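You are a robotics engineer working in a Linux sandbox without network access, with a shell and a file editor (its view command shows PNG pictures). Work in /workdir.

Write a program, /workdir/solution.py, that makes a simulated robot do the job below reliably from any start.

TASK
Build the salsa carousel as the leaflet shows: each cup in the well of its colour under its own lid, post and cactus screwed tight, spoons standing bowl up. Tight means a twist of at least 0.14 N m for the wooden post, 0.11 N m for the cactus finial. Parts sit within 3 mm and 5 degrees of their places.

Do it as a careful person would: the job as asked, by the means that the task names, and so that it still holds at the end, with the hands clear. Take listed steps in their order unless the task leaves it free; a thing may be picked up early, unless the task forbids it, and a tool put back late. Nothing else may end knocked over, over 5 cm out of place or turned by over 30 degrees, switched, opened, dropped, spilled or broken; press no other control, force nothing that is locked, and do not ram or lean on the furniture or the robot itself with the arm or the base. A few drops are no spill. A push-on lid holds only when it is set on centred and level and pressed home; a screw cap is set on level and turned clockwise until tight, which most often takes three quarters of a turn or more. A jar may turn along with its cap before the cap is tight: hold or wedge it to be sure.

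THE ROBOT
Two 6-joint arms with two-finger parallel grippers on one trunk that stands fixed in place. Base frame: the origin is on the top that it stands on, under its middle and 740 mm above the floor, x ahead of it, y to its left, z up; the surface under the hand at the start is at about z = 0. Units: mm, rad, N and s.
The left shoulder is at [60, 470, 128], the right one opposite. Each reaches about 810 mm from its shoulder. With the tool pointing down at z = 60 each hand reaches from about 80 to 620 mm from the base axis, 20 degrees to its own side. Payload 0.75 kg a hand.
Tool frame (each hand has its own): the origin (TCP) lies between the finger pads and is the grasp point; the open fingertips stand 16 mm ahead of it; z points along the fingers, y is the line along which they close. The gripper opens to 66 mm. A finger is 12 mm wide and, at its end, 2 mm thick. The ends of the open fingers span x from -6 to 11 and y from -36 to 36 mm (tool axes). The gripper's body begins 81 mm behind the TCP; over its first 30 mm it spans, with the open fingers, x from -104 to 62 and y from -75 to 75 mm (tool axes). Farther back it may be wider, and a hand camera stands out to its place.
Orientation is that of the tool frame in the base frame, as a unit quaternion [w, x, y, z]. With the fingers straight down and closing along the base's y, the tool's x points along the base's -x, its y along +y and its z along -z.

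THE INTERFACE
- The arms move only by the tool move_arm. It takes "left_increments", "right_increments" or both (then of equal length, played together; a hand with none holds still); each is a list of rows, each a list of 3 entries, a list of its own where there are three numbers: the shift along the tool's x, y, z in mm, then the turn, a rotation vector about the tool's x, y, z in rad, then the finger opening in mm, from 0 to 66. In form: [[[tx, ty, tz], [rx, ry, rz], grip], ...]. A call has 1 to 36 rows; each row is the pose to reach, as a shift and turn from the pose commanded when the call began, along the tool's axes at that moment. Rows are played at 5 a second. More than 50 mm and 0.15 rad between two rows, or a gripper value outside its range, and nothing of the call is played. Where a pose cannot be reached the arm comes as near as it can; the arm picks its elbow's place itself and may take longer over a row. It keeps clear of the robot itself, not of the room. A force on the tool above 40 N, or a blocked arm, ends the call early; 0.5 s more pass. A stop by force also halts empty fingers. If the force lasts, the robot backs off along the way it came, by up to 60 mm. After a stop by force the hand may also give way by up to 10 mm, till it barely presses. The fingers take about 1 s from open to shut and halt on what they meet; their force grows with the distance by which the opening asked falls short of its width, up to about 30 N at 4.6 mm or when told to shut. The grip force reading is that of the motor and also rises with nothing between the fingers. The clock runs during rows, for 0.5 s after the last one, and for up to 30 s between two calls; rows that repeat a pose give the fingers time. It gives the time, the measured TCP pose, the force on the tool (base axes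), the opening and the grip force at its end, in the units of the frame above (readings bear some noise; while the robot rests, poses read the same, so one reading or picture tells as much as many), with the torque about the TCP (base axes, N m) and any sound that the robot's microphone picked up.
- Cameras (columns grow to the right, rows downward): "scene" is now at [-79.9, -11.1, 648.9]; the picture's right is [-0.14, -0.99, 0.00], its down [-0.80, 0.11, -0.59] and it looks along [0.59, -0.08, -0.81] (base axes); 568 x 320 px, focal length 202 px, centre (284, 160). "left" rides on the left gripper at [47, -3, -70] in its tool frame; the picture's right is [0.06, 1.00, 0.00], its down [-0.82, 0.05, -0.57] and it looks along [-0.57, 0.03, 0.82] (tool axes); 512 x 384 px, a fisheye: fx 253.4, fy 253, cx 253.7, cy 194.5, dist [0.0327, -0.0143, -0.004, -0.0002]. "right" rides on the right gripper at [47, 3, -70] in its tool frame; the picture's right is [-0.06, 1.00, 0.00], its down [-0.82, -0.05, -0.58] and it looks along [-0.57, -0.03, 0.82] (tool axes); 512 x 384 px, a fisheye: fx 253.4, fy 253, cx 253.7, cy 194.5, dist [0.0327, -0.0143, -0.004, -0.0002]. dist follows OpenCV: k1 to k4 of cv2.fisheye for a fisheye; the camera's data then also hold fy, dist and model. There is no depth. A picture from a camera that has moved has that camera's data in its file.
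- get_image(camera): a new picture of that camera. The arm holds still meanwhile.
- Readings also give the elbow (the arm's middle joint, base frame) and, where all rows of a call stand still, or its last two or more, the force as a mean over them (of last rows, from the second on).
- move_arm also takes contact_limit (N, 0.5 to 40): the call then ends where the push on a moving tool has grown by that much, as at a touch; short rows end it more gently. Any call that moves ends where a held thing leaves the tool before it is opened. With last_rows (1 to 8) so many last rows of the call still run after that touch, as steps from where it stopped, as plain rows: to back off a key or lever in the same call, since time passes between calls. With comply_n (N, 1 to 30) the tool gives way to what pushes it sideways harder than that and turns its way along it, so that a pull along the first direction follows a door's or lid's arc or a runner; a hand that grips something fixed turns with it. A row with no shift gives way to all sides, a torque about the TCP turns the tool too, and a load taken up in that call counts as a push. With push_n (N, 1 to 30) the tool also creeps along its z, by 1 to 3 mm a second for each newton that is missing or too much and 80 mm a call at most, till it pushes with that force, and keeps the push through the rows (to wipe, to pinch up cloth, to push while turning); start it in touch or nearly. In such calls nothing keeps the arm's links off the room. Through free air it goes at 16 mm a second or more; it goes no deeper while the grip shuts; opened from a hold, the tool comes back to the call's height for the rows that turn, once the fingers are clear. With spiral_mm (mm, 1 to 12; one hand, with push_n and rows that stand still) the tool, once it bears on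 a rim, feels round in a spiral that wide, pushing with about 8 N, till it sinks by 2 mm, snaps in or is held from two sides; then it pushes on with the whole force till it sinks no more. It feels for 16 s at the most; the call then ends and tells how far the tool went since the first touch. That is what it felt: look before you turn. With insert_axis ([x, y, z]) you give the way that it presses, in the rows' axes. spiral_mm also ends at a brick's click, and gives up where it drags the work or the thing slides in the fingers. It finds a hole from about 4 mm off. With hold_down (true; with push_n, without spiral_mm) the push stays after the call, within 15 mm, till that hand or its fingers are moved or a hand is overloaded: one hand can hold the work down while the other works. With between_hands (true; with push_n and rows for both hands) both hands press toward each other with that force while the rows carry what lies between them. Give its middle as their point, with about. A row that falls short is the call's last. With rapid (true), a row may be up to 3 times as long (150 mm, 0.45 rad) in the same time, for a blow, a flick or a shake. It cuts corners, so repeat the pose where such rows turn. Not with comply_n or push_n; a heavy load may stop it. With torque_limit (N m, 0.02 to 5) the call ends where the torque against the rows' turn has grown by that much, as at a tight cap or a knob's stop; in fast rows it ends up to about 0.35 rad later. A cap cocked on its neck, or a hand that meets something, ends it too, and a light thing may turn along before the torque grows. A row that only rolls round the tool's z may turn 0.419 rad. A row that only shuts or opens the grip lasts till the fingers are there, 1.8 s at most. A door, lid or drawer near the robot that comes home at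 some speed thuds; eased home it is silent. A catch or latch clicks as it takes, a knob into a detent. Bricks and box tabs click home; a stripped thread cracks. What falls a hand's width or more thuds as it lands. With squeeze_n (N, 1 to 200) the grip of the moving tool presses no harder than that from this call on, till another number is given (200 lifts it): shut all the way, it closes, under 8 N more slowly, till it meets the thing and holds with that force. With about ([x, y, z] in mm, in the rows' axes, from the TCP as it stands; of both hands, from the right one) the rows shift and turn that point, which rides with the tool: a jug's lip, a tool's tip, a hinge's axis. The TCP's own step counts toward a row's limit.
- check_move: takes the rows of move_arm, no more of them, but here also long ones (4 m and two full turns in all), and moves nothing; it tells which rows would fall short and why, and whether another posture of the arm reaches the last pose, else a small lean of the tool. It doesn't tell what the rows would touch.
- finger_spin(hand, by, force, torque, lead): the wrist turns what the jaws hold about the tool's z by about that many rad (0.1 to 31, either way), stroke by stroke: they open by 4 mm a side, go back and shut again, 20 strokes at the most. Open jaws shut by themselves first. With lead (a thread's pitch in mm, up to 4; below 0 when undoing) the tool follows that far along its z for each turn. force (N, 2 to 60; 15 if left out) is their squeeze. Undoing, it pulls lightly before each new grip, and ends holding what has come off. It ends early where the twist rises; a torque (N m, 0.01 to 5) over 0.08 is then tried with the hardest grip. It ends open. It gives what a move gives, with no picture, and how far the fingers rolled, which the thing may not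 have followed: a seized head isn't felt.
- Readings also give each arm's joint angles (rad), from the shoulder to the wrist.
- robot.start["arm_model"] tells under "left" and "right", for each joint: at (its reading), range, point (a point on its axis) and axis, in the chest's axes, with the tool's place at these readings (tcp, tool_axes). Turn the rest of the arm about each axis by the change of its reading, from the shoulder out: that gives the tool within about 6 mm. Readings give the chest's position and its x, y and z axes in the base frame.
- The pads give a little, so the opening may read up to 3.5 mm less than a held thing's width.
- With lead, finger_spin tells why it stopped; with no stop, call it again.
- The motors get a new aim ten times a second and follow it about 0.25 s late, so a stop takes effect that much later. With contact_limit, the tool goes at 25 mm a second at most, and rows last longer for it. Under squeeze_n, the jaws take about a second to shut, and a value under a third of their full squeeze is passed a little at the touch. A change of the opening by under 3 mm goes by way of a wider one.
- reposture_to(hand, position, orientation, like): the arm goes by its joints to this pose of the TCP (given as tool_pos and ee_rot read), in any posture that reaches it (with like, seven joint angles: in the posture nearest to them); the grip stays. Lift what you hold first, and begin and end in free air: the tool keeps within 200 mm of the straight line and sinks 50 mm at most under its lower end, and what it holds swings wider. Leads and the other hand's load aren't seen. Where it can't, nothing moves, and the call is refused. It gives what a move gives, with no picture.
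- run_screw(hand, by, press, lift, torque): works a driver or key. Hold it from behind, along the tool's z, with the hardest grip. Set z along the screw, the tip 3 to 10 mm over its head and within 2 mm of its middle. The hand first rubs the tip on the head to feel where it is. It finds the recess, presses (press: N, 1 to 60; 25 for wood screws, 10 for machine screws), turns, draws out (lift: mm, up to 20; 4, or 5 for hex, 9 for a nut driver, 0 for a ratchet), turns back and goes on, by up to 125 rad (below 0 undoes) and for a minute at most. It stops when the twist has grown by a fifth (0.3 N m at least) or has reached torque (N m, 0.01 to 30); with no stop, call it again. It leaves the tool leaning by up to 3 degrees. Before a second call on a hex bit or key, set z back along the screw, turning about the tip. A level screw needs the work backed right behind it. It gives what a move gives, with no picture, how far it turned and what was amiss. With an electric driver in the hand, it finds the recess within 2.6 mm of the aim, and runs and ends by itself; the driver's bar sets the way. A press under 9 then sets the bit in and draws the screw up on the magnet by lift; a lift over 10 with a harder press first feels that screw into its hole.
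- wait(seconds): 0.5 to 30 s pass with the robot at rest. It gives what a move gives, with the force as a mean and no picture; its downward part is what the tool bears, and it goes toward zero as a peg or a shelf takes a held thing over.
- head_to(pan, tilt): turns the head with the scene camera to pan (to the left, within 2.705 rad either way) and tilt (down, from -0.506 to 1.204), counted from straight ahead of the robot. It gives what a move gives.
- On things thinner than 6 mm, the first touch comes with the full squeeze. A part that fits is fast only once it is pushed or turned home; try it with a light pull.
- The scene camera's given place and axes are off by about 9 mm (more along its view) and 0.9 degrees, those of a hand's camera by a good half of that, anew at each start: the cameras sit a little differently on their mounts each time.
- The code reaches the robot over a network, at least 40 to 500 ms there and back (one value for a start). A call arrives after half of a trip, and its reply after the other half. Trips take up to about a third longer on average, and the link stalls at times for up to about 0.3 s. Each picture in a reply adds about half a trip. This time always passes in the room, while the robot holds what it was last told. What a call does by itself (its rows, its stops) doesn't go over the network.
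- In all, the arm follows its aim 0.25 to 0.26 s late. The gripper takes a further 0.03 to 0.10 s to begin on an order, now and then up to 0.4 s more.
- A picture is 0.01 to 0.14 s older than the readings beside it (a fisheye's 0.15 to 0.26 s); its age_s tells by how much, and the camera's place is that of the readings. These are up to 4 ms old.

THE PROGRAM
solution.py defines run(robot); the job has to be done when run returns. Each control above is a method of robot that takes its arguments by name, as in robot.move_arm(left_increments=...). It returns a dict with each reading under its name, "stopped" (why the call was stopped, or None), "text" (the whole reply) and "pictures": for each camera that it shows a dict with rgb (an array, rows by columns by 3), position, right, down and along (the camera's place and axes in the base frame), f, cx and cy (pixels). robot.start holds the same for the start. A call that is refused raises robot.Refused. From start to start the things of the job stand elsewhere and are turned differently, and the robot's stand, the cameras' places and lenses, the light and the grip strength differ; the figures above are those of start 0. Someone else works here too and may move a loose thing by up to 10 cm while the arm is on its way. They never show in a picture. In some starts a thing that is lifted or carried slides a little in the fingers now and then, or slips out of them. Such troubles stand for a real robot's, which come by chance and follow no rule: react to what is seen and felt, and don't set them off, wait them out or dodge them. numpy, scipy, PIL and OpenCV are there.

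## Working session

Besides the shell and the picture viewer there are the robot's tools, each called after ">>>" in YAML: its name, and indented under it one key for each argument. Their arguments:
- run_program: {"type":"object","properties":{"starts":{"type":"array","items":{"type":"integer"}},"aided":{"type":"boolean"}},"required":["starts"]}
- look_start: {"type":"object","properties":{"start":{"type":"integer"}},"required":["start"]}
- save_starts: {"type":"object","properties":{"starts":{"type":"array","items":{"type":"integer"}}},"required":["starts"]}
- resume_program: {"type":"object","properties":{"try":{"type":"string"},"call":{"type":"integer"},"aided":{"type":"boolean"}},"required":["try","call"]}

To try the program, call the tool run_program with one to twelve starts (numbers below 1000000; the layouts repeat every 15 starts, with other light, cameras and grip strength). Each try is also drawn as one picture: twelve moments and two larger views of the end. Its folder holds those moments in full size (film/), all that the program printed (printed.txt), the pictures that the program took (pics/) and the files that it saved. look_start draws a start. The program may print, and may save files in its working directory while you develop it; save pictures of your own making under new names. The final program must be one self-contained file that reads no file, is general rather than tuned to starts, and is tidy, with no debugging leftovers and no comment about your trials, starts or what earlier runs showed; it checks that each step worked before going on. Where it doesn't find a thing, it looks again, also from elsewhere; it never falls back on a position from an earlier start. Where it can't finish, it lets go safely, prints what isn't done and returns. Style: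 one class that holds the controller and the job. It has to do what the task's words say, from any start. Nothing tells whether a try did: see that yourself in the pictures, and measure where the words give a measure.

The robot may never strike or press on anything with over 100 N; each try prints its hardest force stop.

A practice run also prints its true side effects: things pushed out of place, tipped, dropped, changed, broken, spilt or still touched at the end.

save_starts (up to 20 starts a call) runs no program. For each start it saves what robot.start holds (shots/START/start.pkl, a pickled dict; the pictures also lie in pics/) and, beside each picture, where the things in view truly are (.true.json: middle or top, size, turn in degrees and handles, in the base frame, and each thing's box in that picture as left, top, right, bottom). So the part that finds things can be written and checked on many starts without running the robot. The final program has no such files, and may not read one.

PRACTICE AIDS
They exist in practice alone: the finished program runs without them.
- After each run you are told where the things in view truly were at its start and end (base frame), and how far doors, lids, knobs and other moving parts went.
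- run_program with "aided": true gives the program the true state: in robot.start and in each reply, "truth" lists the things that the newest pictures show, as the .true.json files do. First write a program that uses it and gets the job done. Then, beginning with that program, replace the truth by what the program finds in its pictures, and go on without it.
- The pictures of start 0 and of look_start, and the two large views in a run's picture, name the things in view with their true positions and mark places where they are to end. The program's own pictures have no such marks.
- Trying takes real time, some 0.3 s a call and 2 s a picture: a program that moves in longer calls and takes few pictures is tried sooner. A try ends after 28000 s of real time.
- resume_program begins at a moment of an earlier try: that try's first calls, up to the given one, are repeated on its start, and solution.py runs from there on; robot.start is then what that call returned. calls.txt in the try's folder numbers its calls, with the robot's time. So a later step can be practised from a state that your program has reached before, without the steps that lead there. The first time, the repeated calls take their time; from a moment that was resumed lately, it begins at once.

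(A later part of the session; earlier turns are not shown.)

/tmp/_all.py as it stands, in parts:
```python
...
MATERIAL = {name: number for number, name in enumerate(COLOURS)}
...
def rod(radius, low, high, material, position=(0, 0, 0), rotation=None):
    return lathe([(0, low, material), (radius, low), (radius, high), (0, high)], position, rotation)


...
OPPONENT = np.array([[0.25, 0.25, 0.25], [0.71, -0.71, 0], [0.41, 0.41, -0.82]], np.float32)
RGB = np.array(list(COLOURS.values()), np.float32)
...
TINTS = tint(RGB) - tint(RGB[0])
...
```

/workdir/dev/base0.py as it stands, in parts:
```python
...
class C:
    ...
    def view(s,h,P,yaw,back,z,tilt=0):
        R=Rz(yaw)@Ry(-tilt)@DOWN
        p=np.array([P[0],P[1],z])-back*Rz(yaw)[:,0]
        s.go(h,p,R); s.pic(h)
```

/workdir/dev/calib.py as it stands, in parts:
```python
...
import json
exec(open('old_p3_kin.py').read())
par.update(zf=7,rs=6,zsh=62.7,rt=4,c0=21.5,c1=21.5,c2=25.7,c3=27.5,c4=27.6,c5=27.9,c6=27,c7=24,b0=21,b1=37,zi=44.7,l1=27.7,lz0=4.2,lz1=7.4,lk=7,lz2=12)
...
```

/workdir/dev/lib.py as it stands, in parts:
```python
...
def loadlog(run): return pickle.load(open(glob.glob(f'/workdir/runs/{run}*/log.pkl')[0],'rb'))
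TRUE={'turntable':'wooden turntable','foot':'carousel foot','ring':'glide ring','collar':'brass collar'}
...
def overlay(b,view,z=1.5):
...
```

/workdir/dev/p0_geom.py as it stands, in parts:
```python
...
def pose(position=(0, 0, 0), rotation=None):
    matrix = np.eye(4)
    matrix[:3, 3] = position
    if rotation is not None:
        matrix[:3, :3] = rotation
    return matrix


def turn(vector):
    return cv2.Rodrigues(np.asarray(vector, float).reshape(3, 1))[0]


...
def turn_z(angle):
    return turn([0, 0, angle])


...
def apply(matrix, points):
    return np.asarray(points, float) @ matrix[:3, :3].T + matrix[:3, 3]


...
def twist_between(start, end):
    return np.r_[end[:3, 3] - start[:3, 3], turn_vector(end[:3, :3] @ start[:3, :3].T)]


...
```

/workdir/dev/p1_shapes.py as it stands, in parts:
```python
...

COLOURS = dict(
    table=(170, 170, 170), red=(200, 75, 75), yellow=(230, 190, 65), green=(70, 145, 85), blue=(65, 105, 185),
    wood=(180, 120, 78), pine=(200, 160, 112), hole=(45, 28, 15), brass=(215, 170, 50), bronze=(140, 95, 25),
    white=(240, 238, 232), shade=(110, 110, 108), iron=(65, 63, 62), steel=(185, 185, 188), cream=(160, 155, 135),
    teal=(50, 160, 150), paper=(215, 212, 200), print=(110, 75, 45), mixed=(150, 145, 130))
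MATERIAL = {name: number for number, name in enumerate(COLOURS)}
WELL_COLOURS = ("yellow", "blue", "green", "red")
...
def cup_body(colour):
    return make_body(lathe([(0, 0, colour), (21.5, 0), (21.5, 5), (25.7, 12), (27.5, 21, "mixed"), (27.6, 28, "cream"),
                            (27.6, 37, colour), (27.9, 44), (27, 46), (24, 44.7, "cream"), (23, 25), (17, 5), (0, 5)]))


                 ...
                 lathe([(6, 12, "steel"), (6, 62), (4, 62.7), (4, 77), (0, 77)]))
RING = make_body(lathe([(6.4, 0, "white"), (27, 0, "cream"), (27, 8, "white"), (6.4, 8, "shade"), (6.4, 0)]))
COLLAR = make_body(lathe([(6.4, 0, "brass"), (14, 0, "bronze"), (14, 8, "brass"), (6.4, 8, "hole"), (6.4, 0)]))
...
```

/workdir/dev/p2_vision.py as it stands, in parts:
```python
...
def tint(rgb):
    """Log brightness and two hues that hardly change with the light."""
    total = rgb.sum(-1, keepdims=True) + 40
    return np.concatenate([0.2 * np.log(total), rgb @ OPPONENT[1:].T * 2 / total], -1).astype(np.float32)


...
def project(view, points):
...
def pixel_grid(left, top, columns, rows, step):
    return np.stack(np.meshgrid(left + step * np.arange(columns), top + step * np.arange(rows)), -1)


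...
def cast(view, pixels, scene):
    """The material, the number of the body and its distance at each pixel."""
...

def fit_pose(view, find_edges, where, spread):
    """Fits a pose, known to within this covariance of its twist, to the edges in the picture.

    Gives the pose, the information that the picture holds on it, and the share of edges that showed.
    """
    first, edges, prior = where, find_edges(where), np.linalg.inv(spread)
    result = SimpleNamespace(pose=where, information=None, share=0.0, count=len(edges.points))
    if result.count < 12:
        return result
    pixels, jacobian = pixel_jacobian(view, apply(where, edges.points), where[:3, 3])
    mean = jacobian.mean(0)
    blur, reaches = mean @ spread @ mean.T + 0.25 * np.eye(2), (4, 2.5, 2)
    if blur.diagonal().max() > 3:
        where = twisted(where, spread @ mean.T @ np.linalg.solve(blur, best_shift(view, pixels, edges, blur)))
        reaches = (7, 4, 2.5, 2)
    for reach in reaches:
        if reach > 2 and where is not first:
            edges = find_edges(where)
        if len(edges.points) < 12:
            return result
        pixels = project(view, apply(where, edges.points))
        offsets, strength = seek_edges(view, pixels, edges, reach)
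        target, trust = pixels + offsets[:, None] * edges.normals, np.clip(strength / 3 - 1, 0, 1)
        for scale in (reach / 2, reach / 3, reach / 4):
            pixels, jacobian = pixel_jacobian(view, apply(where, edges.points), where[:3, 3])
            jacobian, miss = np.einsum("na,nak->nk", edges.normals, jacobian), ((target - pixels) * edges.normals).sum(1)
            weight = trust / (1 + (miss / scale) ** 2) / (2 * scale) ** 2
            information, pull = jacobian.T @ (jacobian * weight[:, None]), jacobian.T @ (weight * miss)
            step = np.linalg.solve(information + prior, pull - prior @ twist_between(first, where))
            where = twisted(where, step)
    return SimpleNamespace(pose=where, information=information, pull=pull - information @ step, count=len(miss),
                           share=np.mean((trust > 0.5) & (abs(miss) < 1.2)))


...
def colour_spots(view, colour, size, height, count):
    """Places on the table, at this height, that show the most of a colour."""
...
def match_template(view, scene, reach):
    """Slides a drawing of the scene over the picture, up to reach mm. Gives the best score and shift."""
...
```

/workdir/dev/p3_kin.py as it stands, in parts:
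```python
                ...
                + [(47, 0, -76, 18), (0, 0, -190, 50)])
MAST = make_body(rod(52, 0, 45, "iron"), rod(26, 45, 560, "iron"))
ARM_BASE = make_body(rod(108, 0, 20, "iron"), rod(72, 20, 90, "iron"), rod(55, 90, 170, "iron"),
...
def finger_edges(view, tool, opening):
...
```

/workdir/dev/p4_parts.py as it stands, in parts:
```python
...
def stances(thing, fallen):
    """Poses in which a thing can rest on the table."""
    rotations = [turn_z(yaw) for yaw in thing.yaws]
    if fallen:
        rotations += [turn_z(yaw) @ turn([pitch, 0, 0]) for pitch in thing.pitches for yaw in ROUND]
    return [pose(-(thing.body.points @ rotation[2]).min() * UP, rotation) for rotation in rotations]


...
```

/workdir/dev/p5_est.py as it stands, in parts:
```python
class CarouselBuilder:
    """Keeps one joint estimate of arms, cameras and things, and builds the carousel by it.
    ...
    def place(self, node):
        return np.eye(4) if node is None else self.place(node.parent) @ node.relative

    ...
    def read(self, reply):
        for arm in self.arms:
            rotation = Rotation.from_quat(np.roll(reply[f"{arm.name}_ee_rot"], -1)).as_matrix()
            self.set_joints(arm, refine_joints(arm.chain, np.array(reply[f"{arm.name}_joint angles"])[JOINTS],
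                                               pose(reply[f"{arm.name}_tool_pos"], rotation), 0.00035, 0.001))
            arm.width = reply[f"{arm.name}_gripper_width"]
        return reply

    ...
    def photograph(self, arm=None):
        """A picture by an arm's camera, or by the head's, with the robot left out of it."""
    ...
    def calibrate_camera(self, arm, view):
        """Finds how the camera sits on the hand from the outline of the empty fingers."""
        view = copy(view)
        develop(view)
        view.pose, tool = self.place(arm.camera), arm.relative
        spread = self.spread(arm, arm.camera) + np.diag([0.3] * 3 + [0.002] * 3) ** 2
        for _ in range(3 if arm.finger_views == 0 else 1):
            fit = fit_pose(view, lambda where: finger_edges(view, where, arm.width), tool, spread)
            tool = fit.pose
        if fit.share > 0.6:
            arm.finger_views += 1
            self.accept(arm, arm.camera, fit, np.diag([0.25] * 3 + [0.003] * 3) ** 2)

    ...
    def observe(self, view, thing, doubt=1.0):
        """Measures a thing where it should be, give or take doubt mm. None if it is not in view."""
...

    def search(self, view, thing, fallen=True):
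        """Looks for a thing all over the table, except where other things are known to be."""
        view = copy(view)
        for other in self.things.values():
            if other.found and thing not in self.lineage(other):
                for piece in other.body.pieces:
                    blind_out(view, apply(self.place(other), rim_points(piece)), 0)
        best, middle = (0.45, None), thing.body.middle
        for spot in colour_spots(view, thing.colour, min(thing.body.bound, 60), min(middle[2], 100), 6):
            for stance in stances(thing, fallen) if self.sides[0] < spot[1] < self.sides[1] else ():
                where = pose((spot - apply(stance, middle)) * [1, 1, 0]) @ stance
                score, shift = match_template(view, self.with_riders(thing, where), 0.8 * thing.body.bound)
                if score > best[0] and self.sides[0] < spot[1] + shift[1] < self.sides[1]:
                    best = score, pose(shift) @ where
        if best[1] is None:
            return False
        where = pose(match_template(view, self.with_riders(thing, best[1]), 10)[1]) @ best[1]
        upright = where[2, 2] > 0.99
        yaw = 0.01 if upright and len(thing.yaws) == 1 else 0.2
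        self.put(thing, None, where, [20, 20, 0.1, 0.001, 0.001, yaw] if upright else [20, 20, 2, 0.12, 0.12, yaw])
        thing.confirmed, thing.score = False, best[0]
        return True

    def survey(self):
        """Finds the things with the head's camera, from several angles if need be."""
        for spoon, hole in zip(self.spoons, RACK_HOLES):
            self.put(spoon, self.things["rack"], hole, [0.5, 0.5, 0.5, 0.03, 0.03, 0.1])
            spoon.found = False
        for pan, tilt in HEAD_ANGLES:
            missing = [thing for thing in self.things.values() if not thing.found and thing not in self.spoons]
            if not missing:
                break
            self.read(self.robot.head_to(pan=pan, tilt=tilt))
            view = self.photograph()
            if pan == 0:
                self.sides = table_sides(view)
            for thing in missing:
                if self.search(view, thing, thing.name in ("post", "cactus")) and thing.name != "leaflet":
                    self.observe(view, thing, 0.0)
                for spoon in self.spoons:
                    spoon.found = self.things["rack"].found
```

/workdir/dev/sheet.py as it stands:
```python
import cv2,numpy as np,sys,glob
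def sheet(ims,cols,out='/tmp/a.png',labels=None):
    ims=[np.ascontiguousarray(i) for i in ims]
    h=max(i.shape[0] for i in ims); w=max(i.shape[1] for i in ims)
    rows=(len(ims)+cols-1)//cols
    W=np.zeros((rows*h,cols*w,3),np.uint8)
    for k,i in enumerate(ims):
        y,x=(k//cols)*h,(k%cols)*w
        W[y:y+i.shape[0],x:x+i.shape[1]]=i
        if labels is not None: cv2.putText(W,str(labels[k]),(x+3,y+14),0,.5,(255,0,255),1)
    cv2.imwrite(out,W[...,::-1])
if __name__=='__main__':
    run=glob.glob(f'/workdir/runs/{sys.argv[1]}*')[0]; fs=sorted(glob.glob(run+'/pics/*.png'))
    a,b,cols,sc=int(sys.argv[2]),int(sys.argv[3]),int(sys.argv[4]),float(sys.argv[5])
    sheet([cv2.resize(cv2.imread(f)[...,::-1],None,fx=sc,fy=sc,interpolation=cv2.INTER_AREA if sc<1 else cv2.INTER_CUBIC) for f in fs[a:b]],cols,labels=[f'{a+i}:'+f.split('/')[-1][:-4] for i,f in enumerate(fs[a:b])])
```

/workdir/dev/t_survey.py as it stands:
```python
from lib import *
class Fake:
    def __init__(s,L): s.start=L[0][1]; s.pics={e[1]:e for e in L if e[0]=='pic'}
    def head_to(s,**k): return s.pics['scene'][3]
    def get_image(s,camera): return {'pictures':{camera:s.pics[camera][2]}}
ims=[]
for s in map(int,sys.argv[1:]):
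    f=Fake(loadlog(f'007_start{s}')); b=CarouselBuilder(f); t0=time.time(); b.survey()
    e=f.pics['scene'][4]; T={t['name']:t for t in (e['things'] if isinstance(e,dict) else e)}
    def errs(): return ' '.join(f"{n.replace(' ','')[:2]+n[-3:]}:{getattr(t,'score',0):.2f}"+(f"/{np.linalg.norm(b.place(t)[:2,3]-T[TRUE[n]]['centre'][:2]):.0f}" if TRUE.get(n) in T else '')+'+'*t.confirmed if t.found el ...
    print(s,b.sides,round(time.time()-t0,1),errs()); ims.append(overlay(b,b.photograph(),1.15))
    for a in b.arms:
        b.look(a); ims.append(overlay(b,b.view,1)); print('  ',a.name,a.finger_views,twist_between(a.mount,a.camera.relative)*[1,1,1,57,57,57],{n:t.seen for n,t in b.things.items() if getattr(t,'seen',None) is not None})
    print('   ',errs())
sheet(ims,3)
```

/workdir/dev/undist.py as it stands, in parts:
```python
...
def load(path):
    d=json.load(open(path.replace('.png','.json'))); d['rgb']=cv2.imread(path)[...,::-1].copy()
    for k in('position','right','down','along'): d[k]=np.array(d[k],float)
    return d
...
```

View /tmp/a.png

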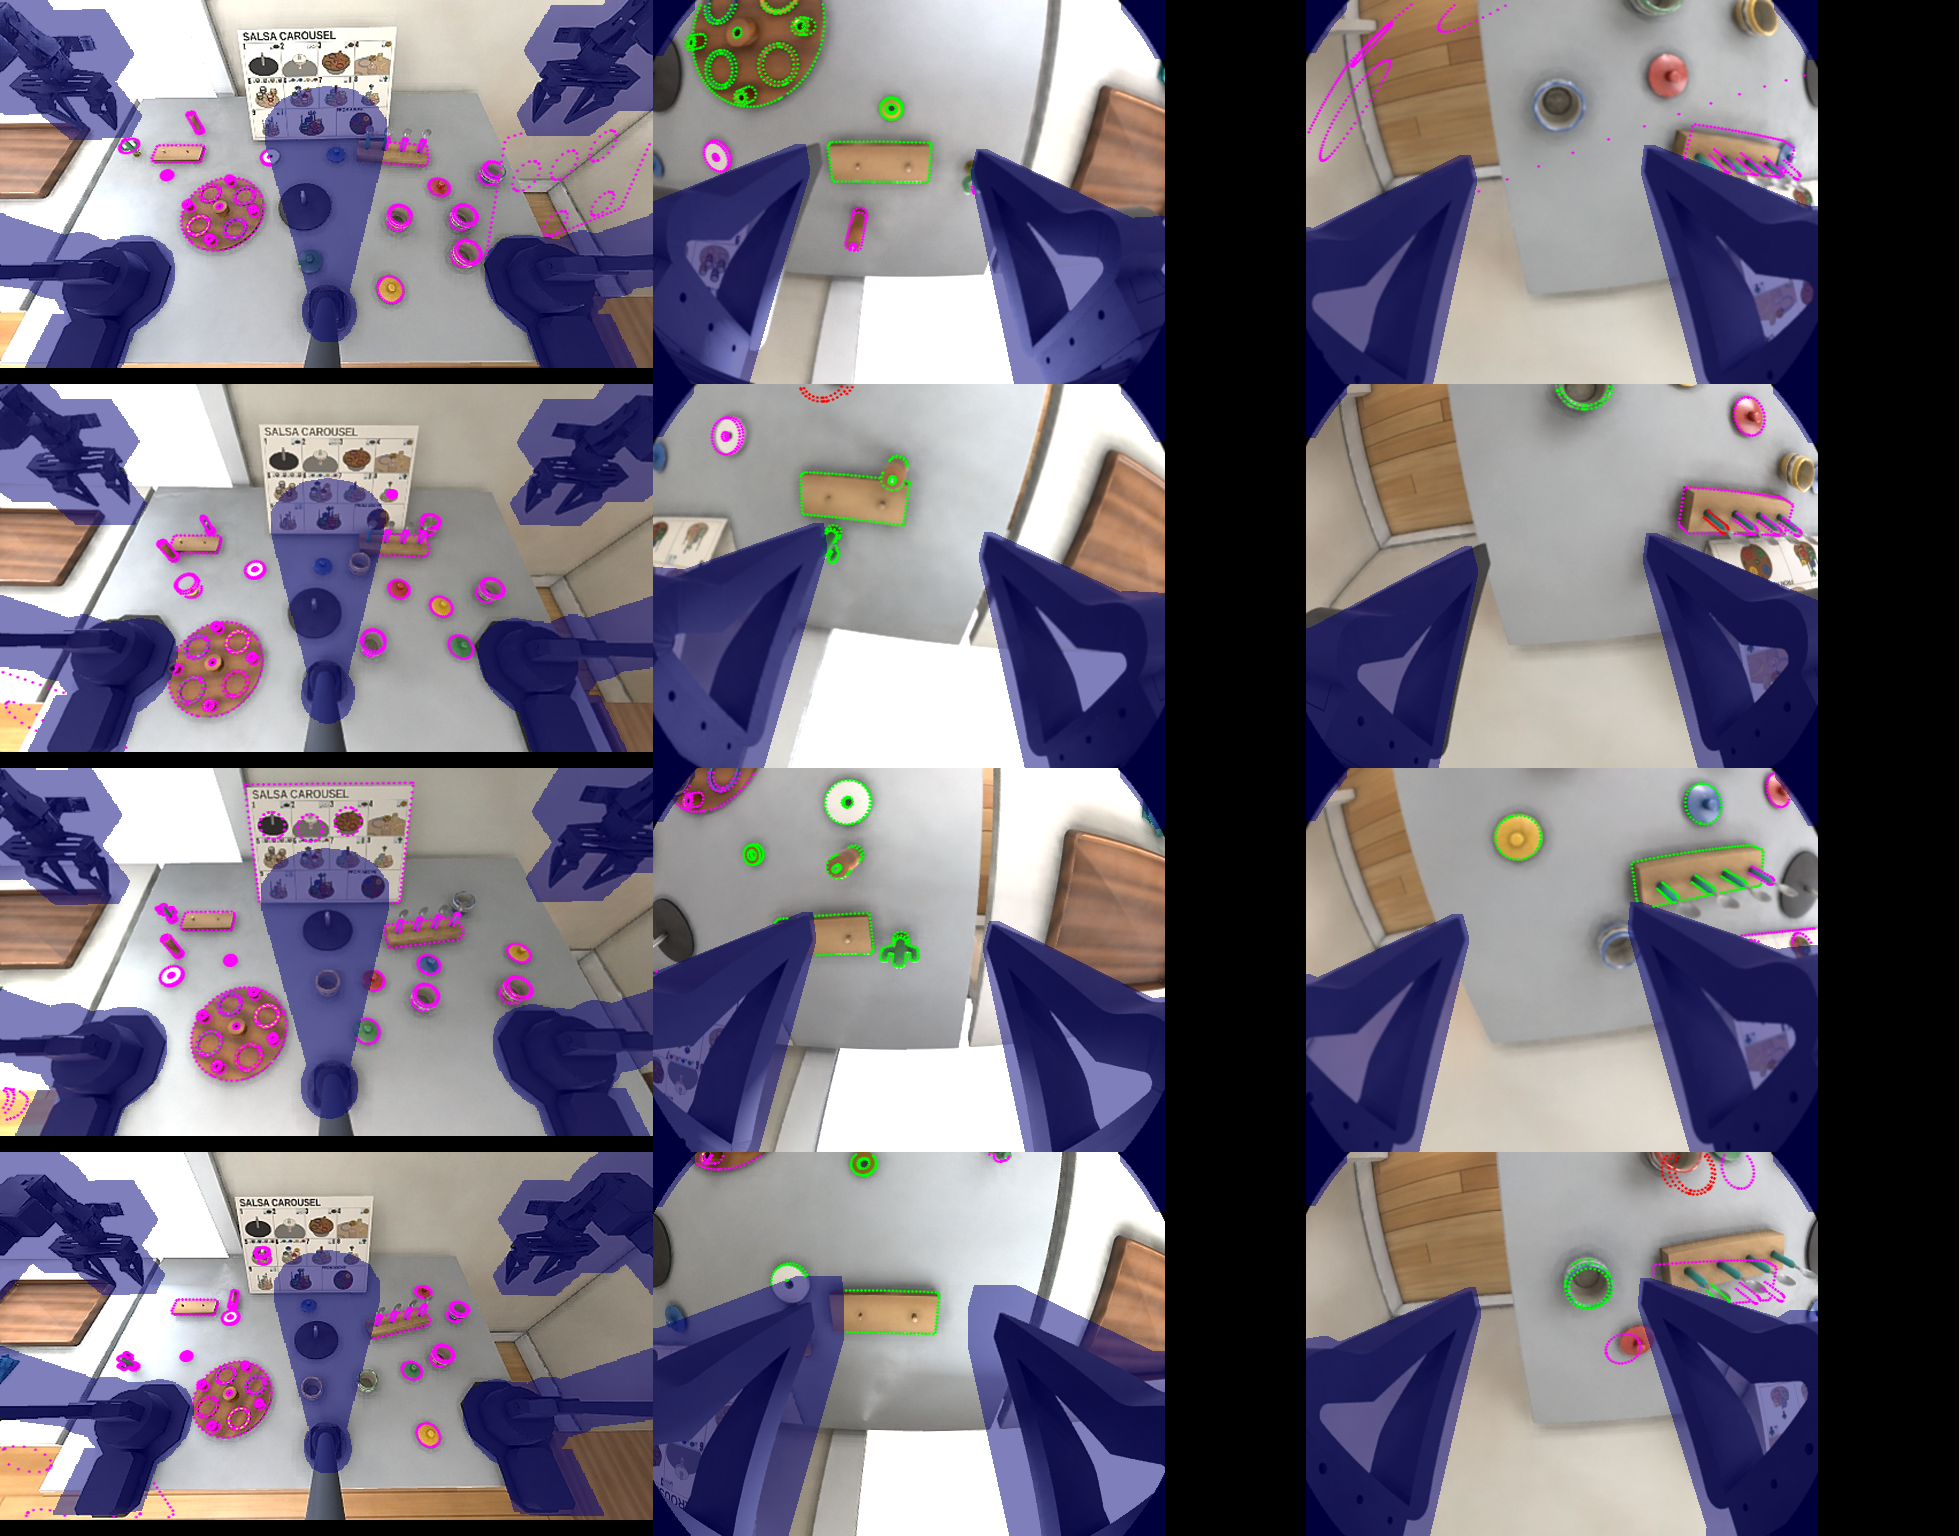

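```bash
cd /workdir/dev; python3 - <<'E'
s=open('p3_kin.py').read()
s=s.replace('rod(26, 45, 560, "iron"))','rod(28, 0, 400, "iron", (5, 0, 30), turn([0, -0.36, 0])))')
open('p3_kin.py','w').write(s)
s=open('p2_vision.py').read()
s=s.replace('def fit_pose(view, find_edges, where, spread):','def fit_pose(view, find_edges, where, spread, coarse=(7,)):')
s=s.replace("reaches = (7, 4, 2.5, 2)","reaches = (*coarse, *reaches)")
open('p2_vision.py','w').write(s)
s=open('p5_est.py').read()
s=s.replace('''        view.pose, tool = self.place(arm.camera), arm.relative
''','''        view.pose = self.place(arm.camera)
''').replace('''        for _ in range(3 if arm.finger_views == 0 else 1):
            fit = fit_pose(view, lambda where: finger_edges(view, where, arm.width), tool, spread)
            tool = fit.pose
        if fit.share > 0.6:''','''        fit = fit_pose(view, lambda where: finger_edges(view, where, arm.width), arm.relative, spread,
                       (7,) if arm.finger_views else (28, 22, 16, 11, 7))
        arm.finger_share = fit.share
        if fit.share > 0.75:''')
open('p5_est.py','w').write(s)
E
cat > t_fing.py <<'E'
from lib import *
out=[]
for s in range(15):
    st=pickle.load(open(f'../shots/{s}/start.pkl','rb'))
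    class F: 
        start=st
        def get_image(s,camera): return st
    b=CarouselBuilder(F())
    for a in b.arms: b.photograph(a); out.append(a.finger_share)
for s in range(17,29):
    L=loadlog(f'007_start{s}'); P={e[1]:e for e in L if e[0]=='pic'}; r=[]
    for k in (0,1):
        class F: 
            start=L[0][1]
            def get_image(s,camera): return {'pictures':{camera:P[camera][2]}} if k else s.start
        b=CarouselBuilder(F())
        if k: b.read(P['scene'][3])
        for a in b.arms: b.photograph(a); r.append((a.finger_share,twist_between(a.mount,a.camera.relative)*[1,1,1,57,57,57]))
    for i in(0,1): print(s,round(r[i][0],2),round(r[i+2][0],2),r[i][1],r[i][1]-r[i+2][1])
print(np.array(out))
E
python3 t_fing.py;  python3 t_survey.py 17 18 19 20 | grep -v '^   '
```

```text
17 0.93 0.67 [ 3.12  3.23 -9.03 -0.29  0.17  0.14] [ 3.12  3.23 -9.03 -0.29  0.17  0.14]
17 0.98 0.91 [-0.93  1.01  4.48  0.11  0.24  0.05] [ 0.03 -0.08  0.04 -0.06 -0.01 -0.02]
18 0.95 0.86 [ 0.54  1.26 -3.88 -0.06  0.11 -0.2 ] [  3.43  -4.54 -10.44  -0.08  -0.    -1.18]
18 0.99 1.0 [ 5.21 -2.07 -4.13  0.45  0.04 -0.14] [ 0.04 -0.08 -0.1  -0.03 -0.   -0.04]
19 0.91 0.84 [-0.92  2.47  5.25 -0.15 -0.25  0.32] [ 0.03  0.01  0.02 -0.   -0.03  0.  ]
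19 0.91 0.99 [-2.44  4.96  1.12 -0.19 -0.02  0.38] [-0.01 -0.02 -0.05 -0.    0.02 -0.  ]
20 0.93 0.82 [-1.98  0.51  8.25 -0.18  0.38 -0.07] [-0.01  0.01  0.   -0.    0.    0.01]
20 0.98 0.97 [-4.72 -0.54 -2.82 -0.41 -0.19 -0.07] [ 0.04  0.07  0.01  0.03 -0.03  0.03]
21 0.88 0.86 [ 3.44 -3.88 -1.28 -0.03 -0.03 -0.66] [ 2.86 -4.86 -8.87 -0.21  0.08 -1.33]
21 0.87 1.0 [ 1.85  3.37 -8.66 -0.12 -0.01  0.01] [ 0.04 -0.07  0.01 -0.02 -0.02 -0.02]
22 0.98 0.98 [-2.39 -6.88 -5.57 -0.1   0.37 -0.08] [ 0.03 -0.03  0.02 -0.01 -0.03 -0.01]
22 0.98 1.0 [-0.16 -3.91  4.87  0.22  0.33  0.1 ] [-0.01 -0.11  0.05 -0.05 -0.   -0.04]
23 0.9 0.78 [-3.91 -2.26 -8.47  0.21 -0.14  0.08] [  2.94  -4.13 -10.19  -0.09  -0.07  -0.74]
23 0.98 0.98 [ 5.92  1.52 -1.67  0.17  0.24  0.34] [-0.03  0.01 -0.09  0.01  0.03  0.01]
24 0.95 0.9 [ 1.65 -2.43 -6.81 -0.09  0.05 -0.28] [ 3.09 -4.67 -9.68 -0.21 -0.03 -1.14]
24 0.99 0.99 [ 2.34  2.24 -3.53  0.21  0.11  0.69] [-0.02 -0.07  0.06 -0.01  0.01 -0.02]
25 0.99 0.89 [ 2.87 -4.93  6.57 -0.41  0.2  -0.08] [-0.01 -0.15  0.05 -0.07 -0.01 -0.05]
25 0.97 0.99 [-0.96 -0.85  4.96  0.02  0.16 -0.34] [-0.   -0.03  0.01 -0.01  0.01 -0.02]
26 0.91 0.96 [-6.21  1.63 10.1  -0.23  0.18 -0.26] [-0.   -0.04  0.03 -0.01 -0.   -0.02]
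26 0.91 1.0 [-0.31  0.71 -2.75 -0.09  0.1   0.04] [-0.   -0.13 -0.04 -0.06  0.01 -0.04]
27 0.91 0.85 [-2.17 -1.94 -0.72 -0.31  0.25 -0.02] [ 3.09 -4.77 -9.84 -0.25 -0.02 -1.13]
27 0.96 0.98 [-5.58 -2.04  3.24 -0.07  0.23 -0.33] [-0.    0.01  0.01 -0.    0.    0.01]
28 0.93 0.9 [-0.31  3.17 -1.57  0.02 -0.15  0.89] [-0.02 -0.   -0.06 -0.01  0.02  0.01]
28 0.98 0.99 [-3.64 -1.94 -2.11 -0.11 -0.34 -0.01] [ 0.01 -0.02 -0.07  0.02  0.   -0.01]
[0.93 0.95 0.93 0.99 0.86 1.   0.87 0.97 0.86 0.95 0.85 1.   0.88 0.89 0.93 0.99 0.95 0.98 0.95 1.   0.89 1.   0.95 0.9  0.95 0.97 0.9  1.   0.99 1.  ]
17 (np.int64(-550), np.int64(660)) 6.3 lelet:0.66 tuble:0.91/6 fooot:0.96/5 raack:0.84 peock:0.92 yelid:0.97/3 yecup:0.82/6 bllid:0.88/7 blcup:0.74/7 grlid:0.81/2 grcup:0.68/5 relid:0.97/7 recup:0.83/5 catus:0.85 poost:0.91 riing:0.66/7 colar:0.92/5
18 (np.int64(-580), np.int64(615)) 6.1 lelet:0.64 tuble:0.93/19 fooot:0.96/15 raack:0.79 peock:0.89 yelid:0.98/11 yecup:0.73/16 bllid:0.88/15 blcup:0.61/15 grlid:0.94/11 grcup:0.66/8 relid:0.98/11 recup:0.59/9 catus:0.70 poost:0.77 riing:0.88/17 colar:0.87/22
19 (np.int64(-620), np.int64(565)) 7.6 lelet:0.70 tuble:0.94/7 fooot:0.97/6 raack:0.83 peock:0.93 yelid:0.97/9 yecup:0.82/6 bllid:0.91/7 blue cup:MISSING grlid:0.87/8 grcup:0.65/10 relid:0.98/7 recup:0.84/11 catus:0.83 poost:0.91 riing:0.76/8 colar:0.87/8
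20 (np.int64(-535), np.int64(660)) 6.6 lelet:0.65 tuble:0.94/6 fooot:0.97/9 raack:0.90 peock:0.91 yelid:0.98/7 yecup:0.56/441 bllid:0.90/11 blcup:0.75/11 grlid:0.92/8 grcup:0.45/729 relid:0.94/12 recup:0.84/9 cactus:MISSING poost:0.72 riing:0.55/10 colar:0.92/9
```

```bash
cd /workdir/dev; cat > t_cups.py <<'E'
from lib import *
class Fake:
    def __init__(s,L): s.start=L[0][1]; s.pics={e[1]:e for e in L if e[0]=='pic'}
    def head_to(s,**k): return s.pics['scene'][3]
    def get_image(s,camera): return {'pictures':{camera:s.pics[camera][2]}}
ims=[]; A=[];Y=[]
for s in range(17,29):
    f=Fake(loadlog(f'007_start{s}')); b=CarouselBuilder(f); b.read(f.head_to()); v=b.photograph()
    e=f.pics['scene'][4]; T={t['name']:t for t in (e['things'] if isinstance(e,dict) else e)}
    for n,tn in TRUE.items():
        if tn not in T: continue
        t=b.things[n]; w=pose([*T[tn]['centre'][:2],0],turn_z(np.radians(T[tn]['yaw'])))
        sc,sh=match_template(v,[(t.body,w)],25); w=pose(sh)@w
        c=project(v,apply(w,t.body.middle)); R=int(t.body.bound*.45)+3; x,y=(c-R).round().astype(int)
        if x<0 or y<0 or y+2*R>320: continue
        m=cast(v,pixel_grid(x-3/8,y-3/8,8*R,8*R,.25),[(t.body,w)])[0]
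        oh=cv2.GaussianBlur(cv2.resize(np.eye(len(RGB),dtype=np.float32)[m].reshape(8*R,8*R,-1),None,fx=1,fy=1).reshape(2*R,4,2*R,4,-1).mean((1,3)),(0,0),.6)
        ok=(oh[...,0]<.9)&~v.blind[y:y+2*R,x:x+2*R]
        if sc>.55: A.append(oh[ok]); Y.append(v.tint[y:y+2*R,x:x+2*R][ok])
        if ('cup' in n or n=='ring') and s<25:
            a=cv2.resize(np.clip(v.rgb[y:y+2*R,x:x+2*R],0,255).astype(np.uint8),(120,120),interpolation=cv2.INTER_CUBIC); d=cv2.resize((oh@RGB).astype(np.uint8),(120,120),interpolation=cv2.INTER_CUBIC)
            im=np.hstack([a,d]); cv2.putText(im,f'{s} {sc:.2f}',(2,12),0,.45,(255,0,255),1); ims.append(im)
A=np.vstack(A);Y=np.vstack(Y); X=np.linalg.solve(A.T@A+2*np.eye(len(RGB)),A.T@Y+2*TINTS)
np.set_printoptions(precision=3)
for n,k in MATERIAL.items():
    tt=X[k]+tint(RGB[0]); tot=np.exp(tt[0]/.2); rgb=np.linalg.solve(np.vstack([np.ones(3),OPPONENT[1:]]),[tot-40,*(tt[1:]*tot/2)])
    print(n,int(A[:,k].sum()),TINTS[k],X[k],RGB[k],rgb.round())
sheet(ims,5)
E
python3 t_cups.py
```

```text
table 10085 [ 0.  0. -0.] [-0.024 -0.006 -0.011] [170. 170. 170.] [147. 149. 151.]
red 5787 [-0.069  0.455  0.263] [-0.082  0.356  0.245] [200.  75.  75.] [172.  81.  72.]
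yellow 5935 [-0.009  0.108  0.453] [-0.022  0.14   0.39 ] [230. 190.  65.] [214. 166.  73.]
green 5699 [-0.096 -0.313  0.109] [-0.093 -0.159  0.094] [ 70. 145.  85.] [ 89. 127.  88.]
blue 5366 [-0.066 -0.144 -0.415] [-0.086 -0.08  -0.236] [ 65. 105. 185.] [ 79.  99. 141.]
wood 40549 [-0.055  0.204  0.282] [-0.099  0.158  0.205] [180. 120.  78.] [131.  94.  71.]
pine 0 [-0.014  0.111  0.218] [-0.014  0.111  0.218] [200. 160. 112.] [200. 160. 112.]
hole 882 [-0.292  0.189  0.275] [-0.3    0.348  0.513] [45. 28. 15.] [56. 25.  2.]
brass 1863 [-0.029  0.135  0.492] [-0.012  0.103  0.348] [215. 170.  50.] [215. 177.  86.]
bronze 1777 [-0.121  0.213  0.506] [-0.232  0.3    0.501] [140.  95.  25.] [80. 43.  9.]
white 1766 [0.062 0.004 0.015] [0.063 0.012 0.024] [240. 238. 232.] [244. 238. 230.]
shade 66 [-0.08   0.     0.009] [-0.212  0.006  0.048] [110. 110. 108.] [52. 52. 46.]
iron 16178 [-0.174  0.012  0.014] [-0.158  0.016  0.018] [65. 63. 62.] [72. 70. 68.]
steel 615 [ 0.017 -0.    -0.008] [-0.063  0.01   0.011] [185. 185. 188.] [123. 120. 118.]
cream 10671 [-0.023  0.014  0.075] [-0.07   0.037  0.087] [160. 155. 135.] [128. 118. 102.]
teal 0 [-0.064 -0.39  -0.185] [-0.064 -0.39  -0.185] [ 50. 160. 150.] [ 50. 160. 150.]
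paper 0 [0.039 0.006 0.033] [0.039 0.006 0.033] [215. 212. 200.] [215. 212. 200.]
print 0 [-0.142  0.184  0.289] [-0.142  0.184  0.289] [110.  75.  45.] [110.  75.  45.]
mixed 1065 [-0.034  0.015  0.062] [0.003 0.03  0.048] [150. 145. 130.] [185. 173. 162.]
```

View /tmp/a.png

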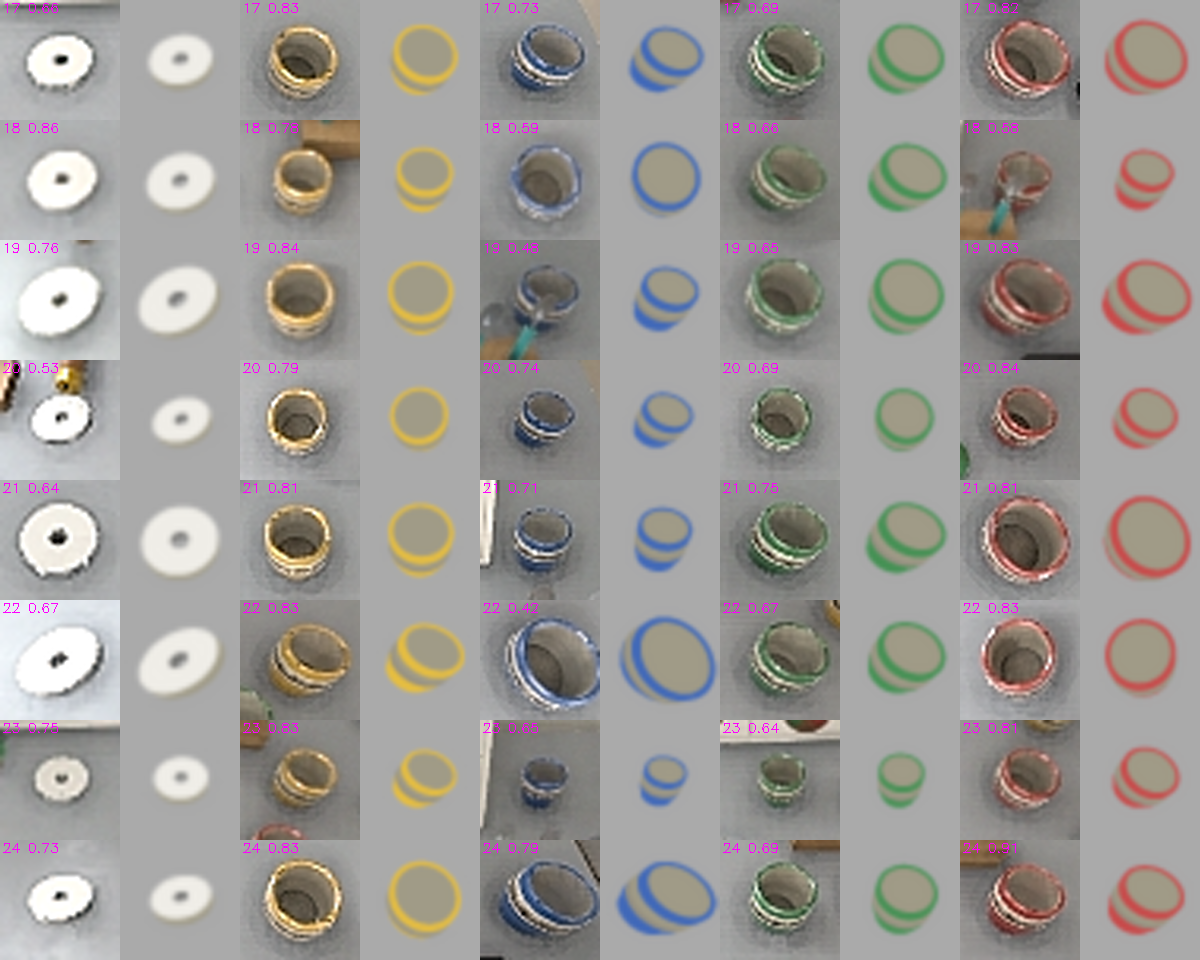

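```bash
cd /workdir/dev; python3 - <<'E'
s=open('p1_shapes.py').read()
old=s[s.index('COLOURS = dict('):s.index('MATERIAL =')]
s=s.replace(old,'''COLOURS = dict(
    table=(170, 170, 170), red=(180, 80, 72), yellow=(215, 170, 70), green=(80, 132, 88), blue=(72, 100, 152),
    wood=(155, 105, 73), pine=(195, 158, 112), hole=(45, 28, 15), brass=(215, 175, 70), bronze=(115, 72, 20),
    white=(242, 238, 232), shade=(80, 72, 62), iron=(68, 66, 64), steel=(170, 170, 172), cream=(170, 163, 145),
    glaze=(128, 118, 102), teal=(55, 150, 140), paper=(215, 212, 200), print=(110, 75, 45), mixed=(150, 145, 130))
''')
s=s.replace('''(24, 44.7, "cream"), (23, 25), (17, 5), (0, 5)]))''','''(24, 44.7, "glaze"), (23, 25),
                            (17, 5, "shade"), (0, 5)]))''')
s=s.replace('(27, 0, "cream")','(27, 0, "glaze")')
open('p1_shapes.py','w').write(s)
s=open('p2_vision.py').read()
s=s.replace('''    return SimpleNamespace(pose=where, information=information, pull=pull - information @ step, count=len(miss),
                           share=np.mean((trust > 0.5) & (abs(miss) < 1.2)))''','''    shown = (trust > 0.5) & (abs(miss) < 1.2)
    return SimpleNamespace(pose=where, information=information, pull=pull - information @ step, share=shown.mean(),
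                           strength=np.mean(shown * strength))''')
s=s.replace('''    result = SimpleNamespace(pose=where, information=None, share=0.0, count=len(edges.points))
    if result.count < 12:''','''    result = SimpleNamespace(pose=where, information=None, share=0.0, strength=0.0)
    if len(edges.points) < 12:''')
open('p2_vision.py','w').write(s)
s=open('p5_est.py').read()
s=s.replace('''        fit = fit_pose(view, lambda where: finger_edges(view, where, arm.width), arm.relative, spread,
                       (7,) if arm.finger_views else (28, 22, 16, 11, 7))
''','''        guesses = [(0, 0, 0)] if arm.finger_views else product([0], (-5, 0, 5), (-8, 0, 8))
        fit = max((fit_pose(view, lambda where: finger_edges(view, where, arm.width), arm.relative @ pose(guess), spread,
                            (7,) if arm.finger_views else (22, 16, 11, 7)) for guess in guesses),
                  key=lambda each: each.strength)
''')
s=s.replace('def search(self, view, thing, fallen=True):','def search(self, view, thing, fallen=True, least=0.5):')
s=s.replace('''        best, middle = (0.45, None), thing.body.middle
        for spot in colour_spots(view, thing.colour, min(thing.body.bound, 60), min(middle[2], 100), 6):
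            for stance in stances(thing, fallen) if''','''        best, middle, options = (least, None), thing.body.middle, stances(thing, fallen)
        for spot in colour_spots(view, thing.colour, min(thing.body.bound, 60), min(middle[2], 100), 5 + 15 // len(options)):
            for stance in options if''')
s=s.replace('''            for thing in missing:
                if self.search(view, thing, thing.name in ("post", "cactus")) and thing.name != "leaflet":
                    self.observe(view, thing, 0.0)
''','''            for least, thing in product((0.75, 0.5), missing):
                if not thing.found and self.search(view, thing, thing.name in ("post", "cactus"),
                                                   0.5 if thing.name == "leaflet" else least):
                    self.observe(view, thing, 0.0)
''')
open('p5_est.py','w').write(s)
E
python3 t_fing.py | awk 'NR%2==1' | head -12;  python3 t_survey.py `seq 17 28` | grep -v '^   ' | sed 's/np.int64//g'
```

```text
17 0.93 0.66 [ 3.12  3.22 -9.02 -0.29  0.17  0.13] [ 3.12  3.22 -9.02 -0.29  0.17  0.13]
18 0.95 0.87 [ 0.54  1.27 -3.86 -0.05  0.12 -0.2 ] [  3.42  -4.54 -10.43  -0.08   0.    -1.18]
19 0.91 0.84 [-0.92  2.47  5.26 -0.15 -0.25  0.32] [ 0.02  0.02  0.02  0.   -0.03  0.01]
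20 0.93 0.82 [-1.98  0.51  8.26 -0.18  0.38 -0.07] [-0.01  0.02  0.    0.    0.01  0.01]
21 0.88 0.95 [ 3.44 -3.88 -1.28 -0.03 -0.03 -0.66] [-0.02 -0.02  0.03 -0.01  0.04  0.  ]
22 0.98 0.98 [-2.39 -6.88 -5.57 -0.1   0.37 -0.08] [ 0.03 -0.03  0.01 -0.01 -0.03 -0.01]
23 0.9 0.85 [-3.91 -2.26 -8.48  0.21 -0.13  0.08] [-0.03  0.05 -0.16  0.02  0.04  0.03]
24 0.96 0.95 [ 1.65 -2.44 -6.81 -0.09  0.04 -0.28] [ 0.06 -0.12  0.   -0.05 -0.05 -0.03]
25 0.99 0.89 [ 2.87 -4.93  6.57 -0.41  0.21 -0.08] [-0.02 -0.14  0.05 -0.07 -0.   -0.04]
26 0.91 0.96 [-6.21  1.62 10.09 -0.23  0.18 -0.26] [-0.   -0.04  0.02 -0.01  0.   -0.02]
27 0.91 0.85 [-2.17 -1.95 -0.72 -0.31  0.25 -0.03] [ 3.1  -4.79 -9.84 -0.26 -0.02 -1.14]
28 0.93 0.91 [-0.32  3.17 -1.61  0.02 -0.14  0.89] [-0.02 -0.01 -0.07 -0.02  0.02  0.01]
17 ((-550), (660)) 6.5 lelet:0.65 tuble:0.93/6 fooot:0.97/4 raack:0.86 peock:0.93 yelid:0.98/1 yecup:0.90/4 bllid:0.96/5 blcup:0.83/9 grlid:0.92/2 grcup:0.85/6 relid:0.97/6 recup:0.89/5 catus:0.88 poost:0.93 riing:0.72/6 colar:0.92/6
18 ((-580), (615)) 6.7 lelet:0.64 tuble:0.94/18 fooot:0.97/14 raack:0.78 peock:0.89 yelid:0.98/8 yecup:0.76/14 bllid:0.97/14 blcup:0.83/13 grlid:0.96/8 grcup:0.81/6 relid:0.98/10 recup:0.63/10 catus:0.79 poost:0.78 riing:0.89/16 colar:0.87/21
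19 ((-620), (660)) 7.5 lelet:0.70 tuble:0.95/7 fooot:0.98/7 raack:0.85 peock:0.94 yelid:0.98/15 yecup:0.91/8 bllid:0.97/10 blcup:0.58/13 grlid:0.96/10 grcup:0.85/13 relid:0.98/9 recup:0.89/17 catus:0.89 poost:0.93 riing:0.84/6 colar:0.87/7
20 ((-535), (660)) 7.9 lelet:0.65 tuble:0.95/7 fooot:0.97/10 raack:0.91 peock:0.91 yelid:0.97/7 yecup:0.88/8 bllid:0.96/13 blcup:0.86/14 grlid:0.97/9 grcup:0.90/9 relid:0.94/15 recup:0.91/10 catus:0.82 poost:0.89 riing:0.59/11 colar:0.94/10
21 ((-550), (640)) 6.6 lelet:0.64 tuble:0.90/5 fooot:0.96/6 raack:0.90 peock:0.94 yelid:0.98/11 yecup:0.89/8 bllid:0.96/9 blcup:0.84/12 grlid:0.95/8 grcup:0.86/15 relid:0.93/6 recup:0.91/11 catus:0.90 poost:0.95 riing:0.73/6 colar:0.92/7
22 ((-565), (650)) 7.4 lelet:0.74 tuble:0.94/10 fooot:0.97/11 raack:0.92 peock:0.95 yelid:0.98/19 yecup:0.91/23 bllid:0.98/14 blcup:0.81/23 grlid:0.97/16 grcup:0.84/21 relid:0.98/12 recup:0.90/13 catus:0.88 poost:0.94 riing:0.79/10 colar:0.92/11
23 ((-620), (660)) 7.8 lelet:0.51 tuble:0.93/4 fooot:0.96/8 raack:0.90 peock:0.92 yelid:0.98/15 yecup:0.88/15 bllid:0.92/7 blcup:0.79/17 grlid:0.95/8 grcup:0.83/12 relid:0.97/19 recup:0.89/14 catus:0.83 poost:0.81 riing:0.77/7 colar:0.92/2
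24 ((-620), (575)) 6.8 lelet:0.70 tuble:0.89/14 fooot:0.97/9 raack:0.91 peock:0.91 yelid:0.98/12 yecup:0.91/9 bllid:0.98/12 blcup:0.87/12 grlid:0.92/8 grcup:0.85/6 relid:0.97/8 recup:0.93/9 catus:0.87 poost:0.67 riing:0.77/8 colar:0.79/12
25 ((-620), (660)) 6.6 lelet:0.70 tuble:0.96/7 fooot:0.98/7 raack:0.91 peock:0.94 yelid:0.93/11 yecup:0.91/10 bllid:0.93/8 blcup:0.77/9 grlid:0.94/8 grcup:0.82/7 relid:0.97/11 recup:0.85/9 catus:0.84 poost:0.85 riing:0.76/8 colar:0.92/4
26 ((-545), (655)) 5.1 lelet:0.67 tuble:0.94/6 fooot:0.97/2 raack:0.89 peock:0.94 yelid:0.98/10 yecup:0.90/6 bllid:0.98/2 blcup:0.77/3 grlid:0.97/7 grcup:0.84/8 relid:0.97/7 recup:0.89/3 catus:0.84 poost:0.82 riing:0.79/8 colar:0.91/6
27 ((-620), (660)) 7.0 lelet:0.66 tuble:0.94/13 fooot:0.96/14 raack:0.89 peock:0.91 yelid:0.98/20 yecup:0.89/17 bllid:0.92/17 blcup:0.75/20 grlid:0.96/23 grcup:0.89/17 relid:0.97/15 recup:0.93/21 catus:0.89 poost:0.95 riing:0.79/12 colar:0.90/11
28 ((-555), (660)) 6.6 lelet:0.75 tuble:0.93/6 fooot:0.97/7 raack:0.89 peock:0.93 yelid:0.98/9 yecup:0.85/9 bllid:0.98/7 blcup:0.74/11 grlid:0.95/6 grcup:0.80/8 relid:0.97/7 recup:0.86/4 cactus:MISSING poost:0.88 riing:0.75/4 colar:0.84/4
```

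```bash
cd /workdir/dev; cat > /tmp/t.py <<'E'
import sys; sys.path.insert(0,'/workdir/dev')
from lib import *
class Fake:
    def __init__(s,L): s.start=L[0][1]; s.pics={e[1]:e for e in L if e[0]=='pic'}
    def head_to(s,**k): return s.pics['scene'][3]
    def get_image(s,camera): return {'pictures':{camera:s.pics[camera][2]}}
f=Fake(loadlog('007_start28')); b=CarouselBuilder(f); b.survey(); v=b.photograph()
print(colour_spots(v,'green',35,31,8)); print(b.search(v,b.things['cactus'],True,.1),b.things['cactus'].score,b.place(b.things['cactus']))
sheet([overlay(b,v,3)],1)
E
python3 /tmp/t.py
```

```text
[[ 474 -257   31]
 [ 390  523   31]
 [ 528  106   31]
 [ 255 -290   31]]
True 0.48039719462394714 [[  0.97  -0.     0.26 392.41]
 [  0.26   0.    -0.97 569.31]
 [  0.     1.     0.    11.  ]
 [  0.     0.     0.     1.  ]]
```

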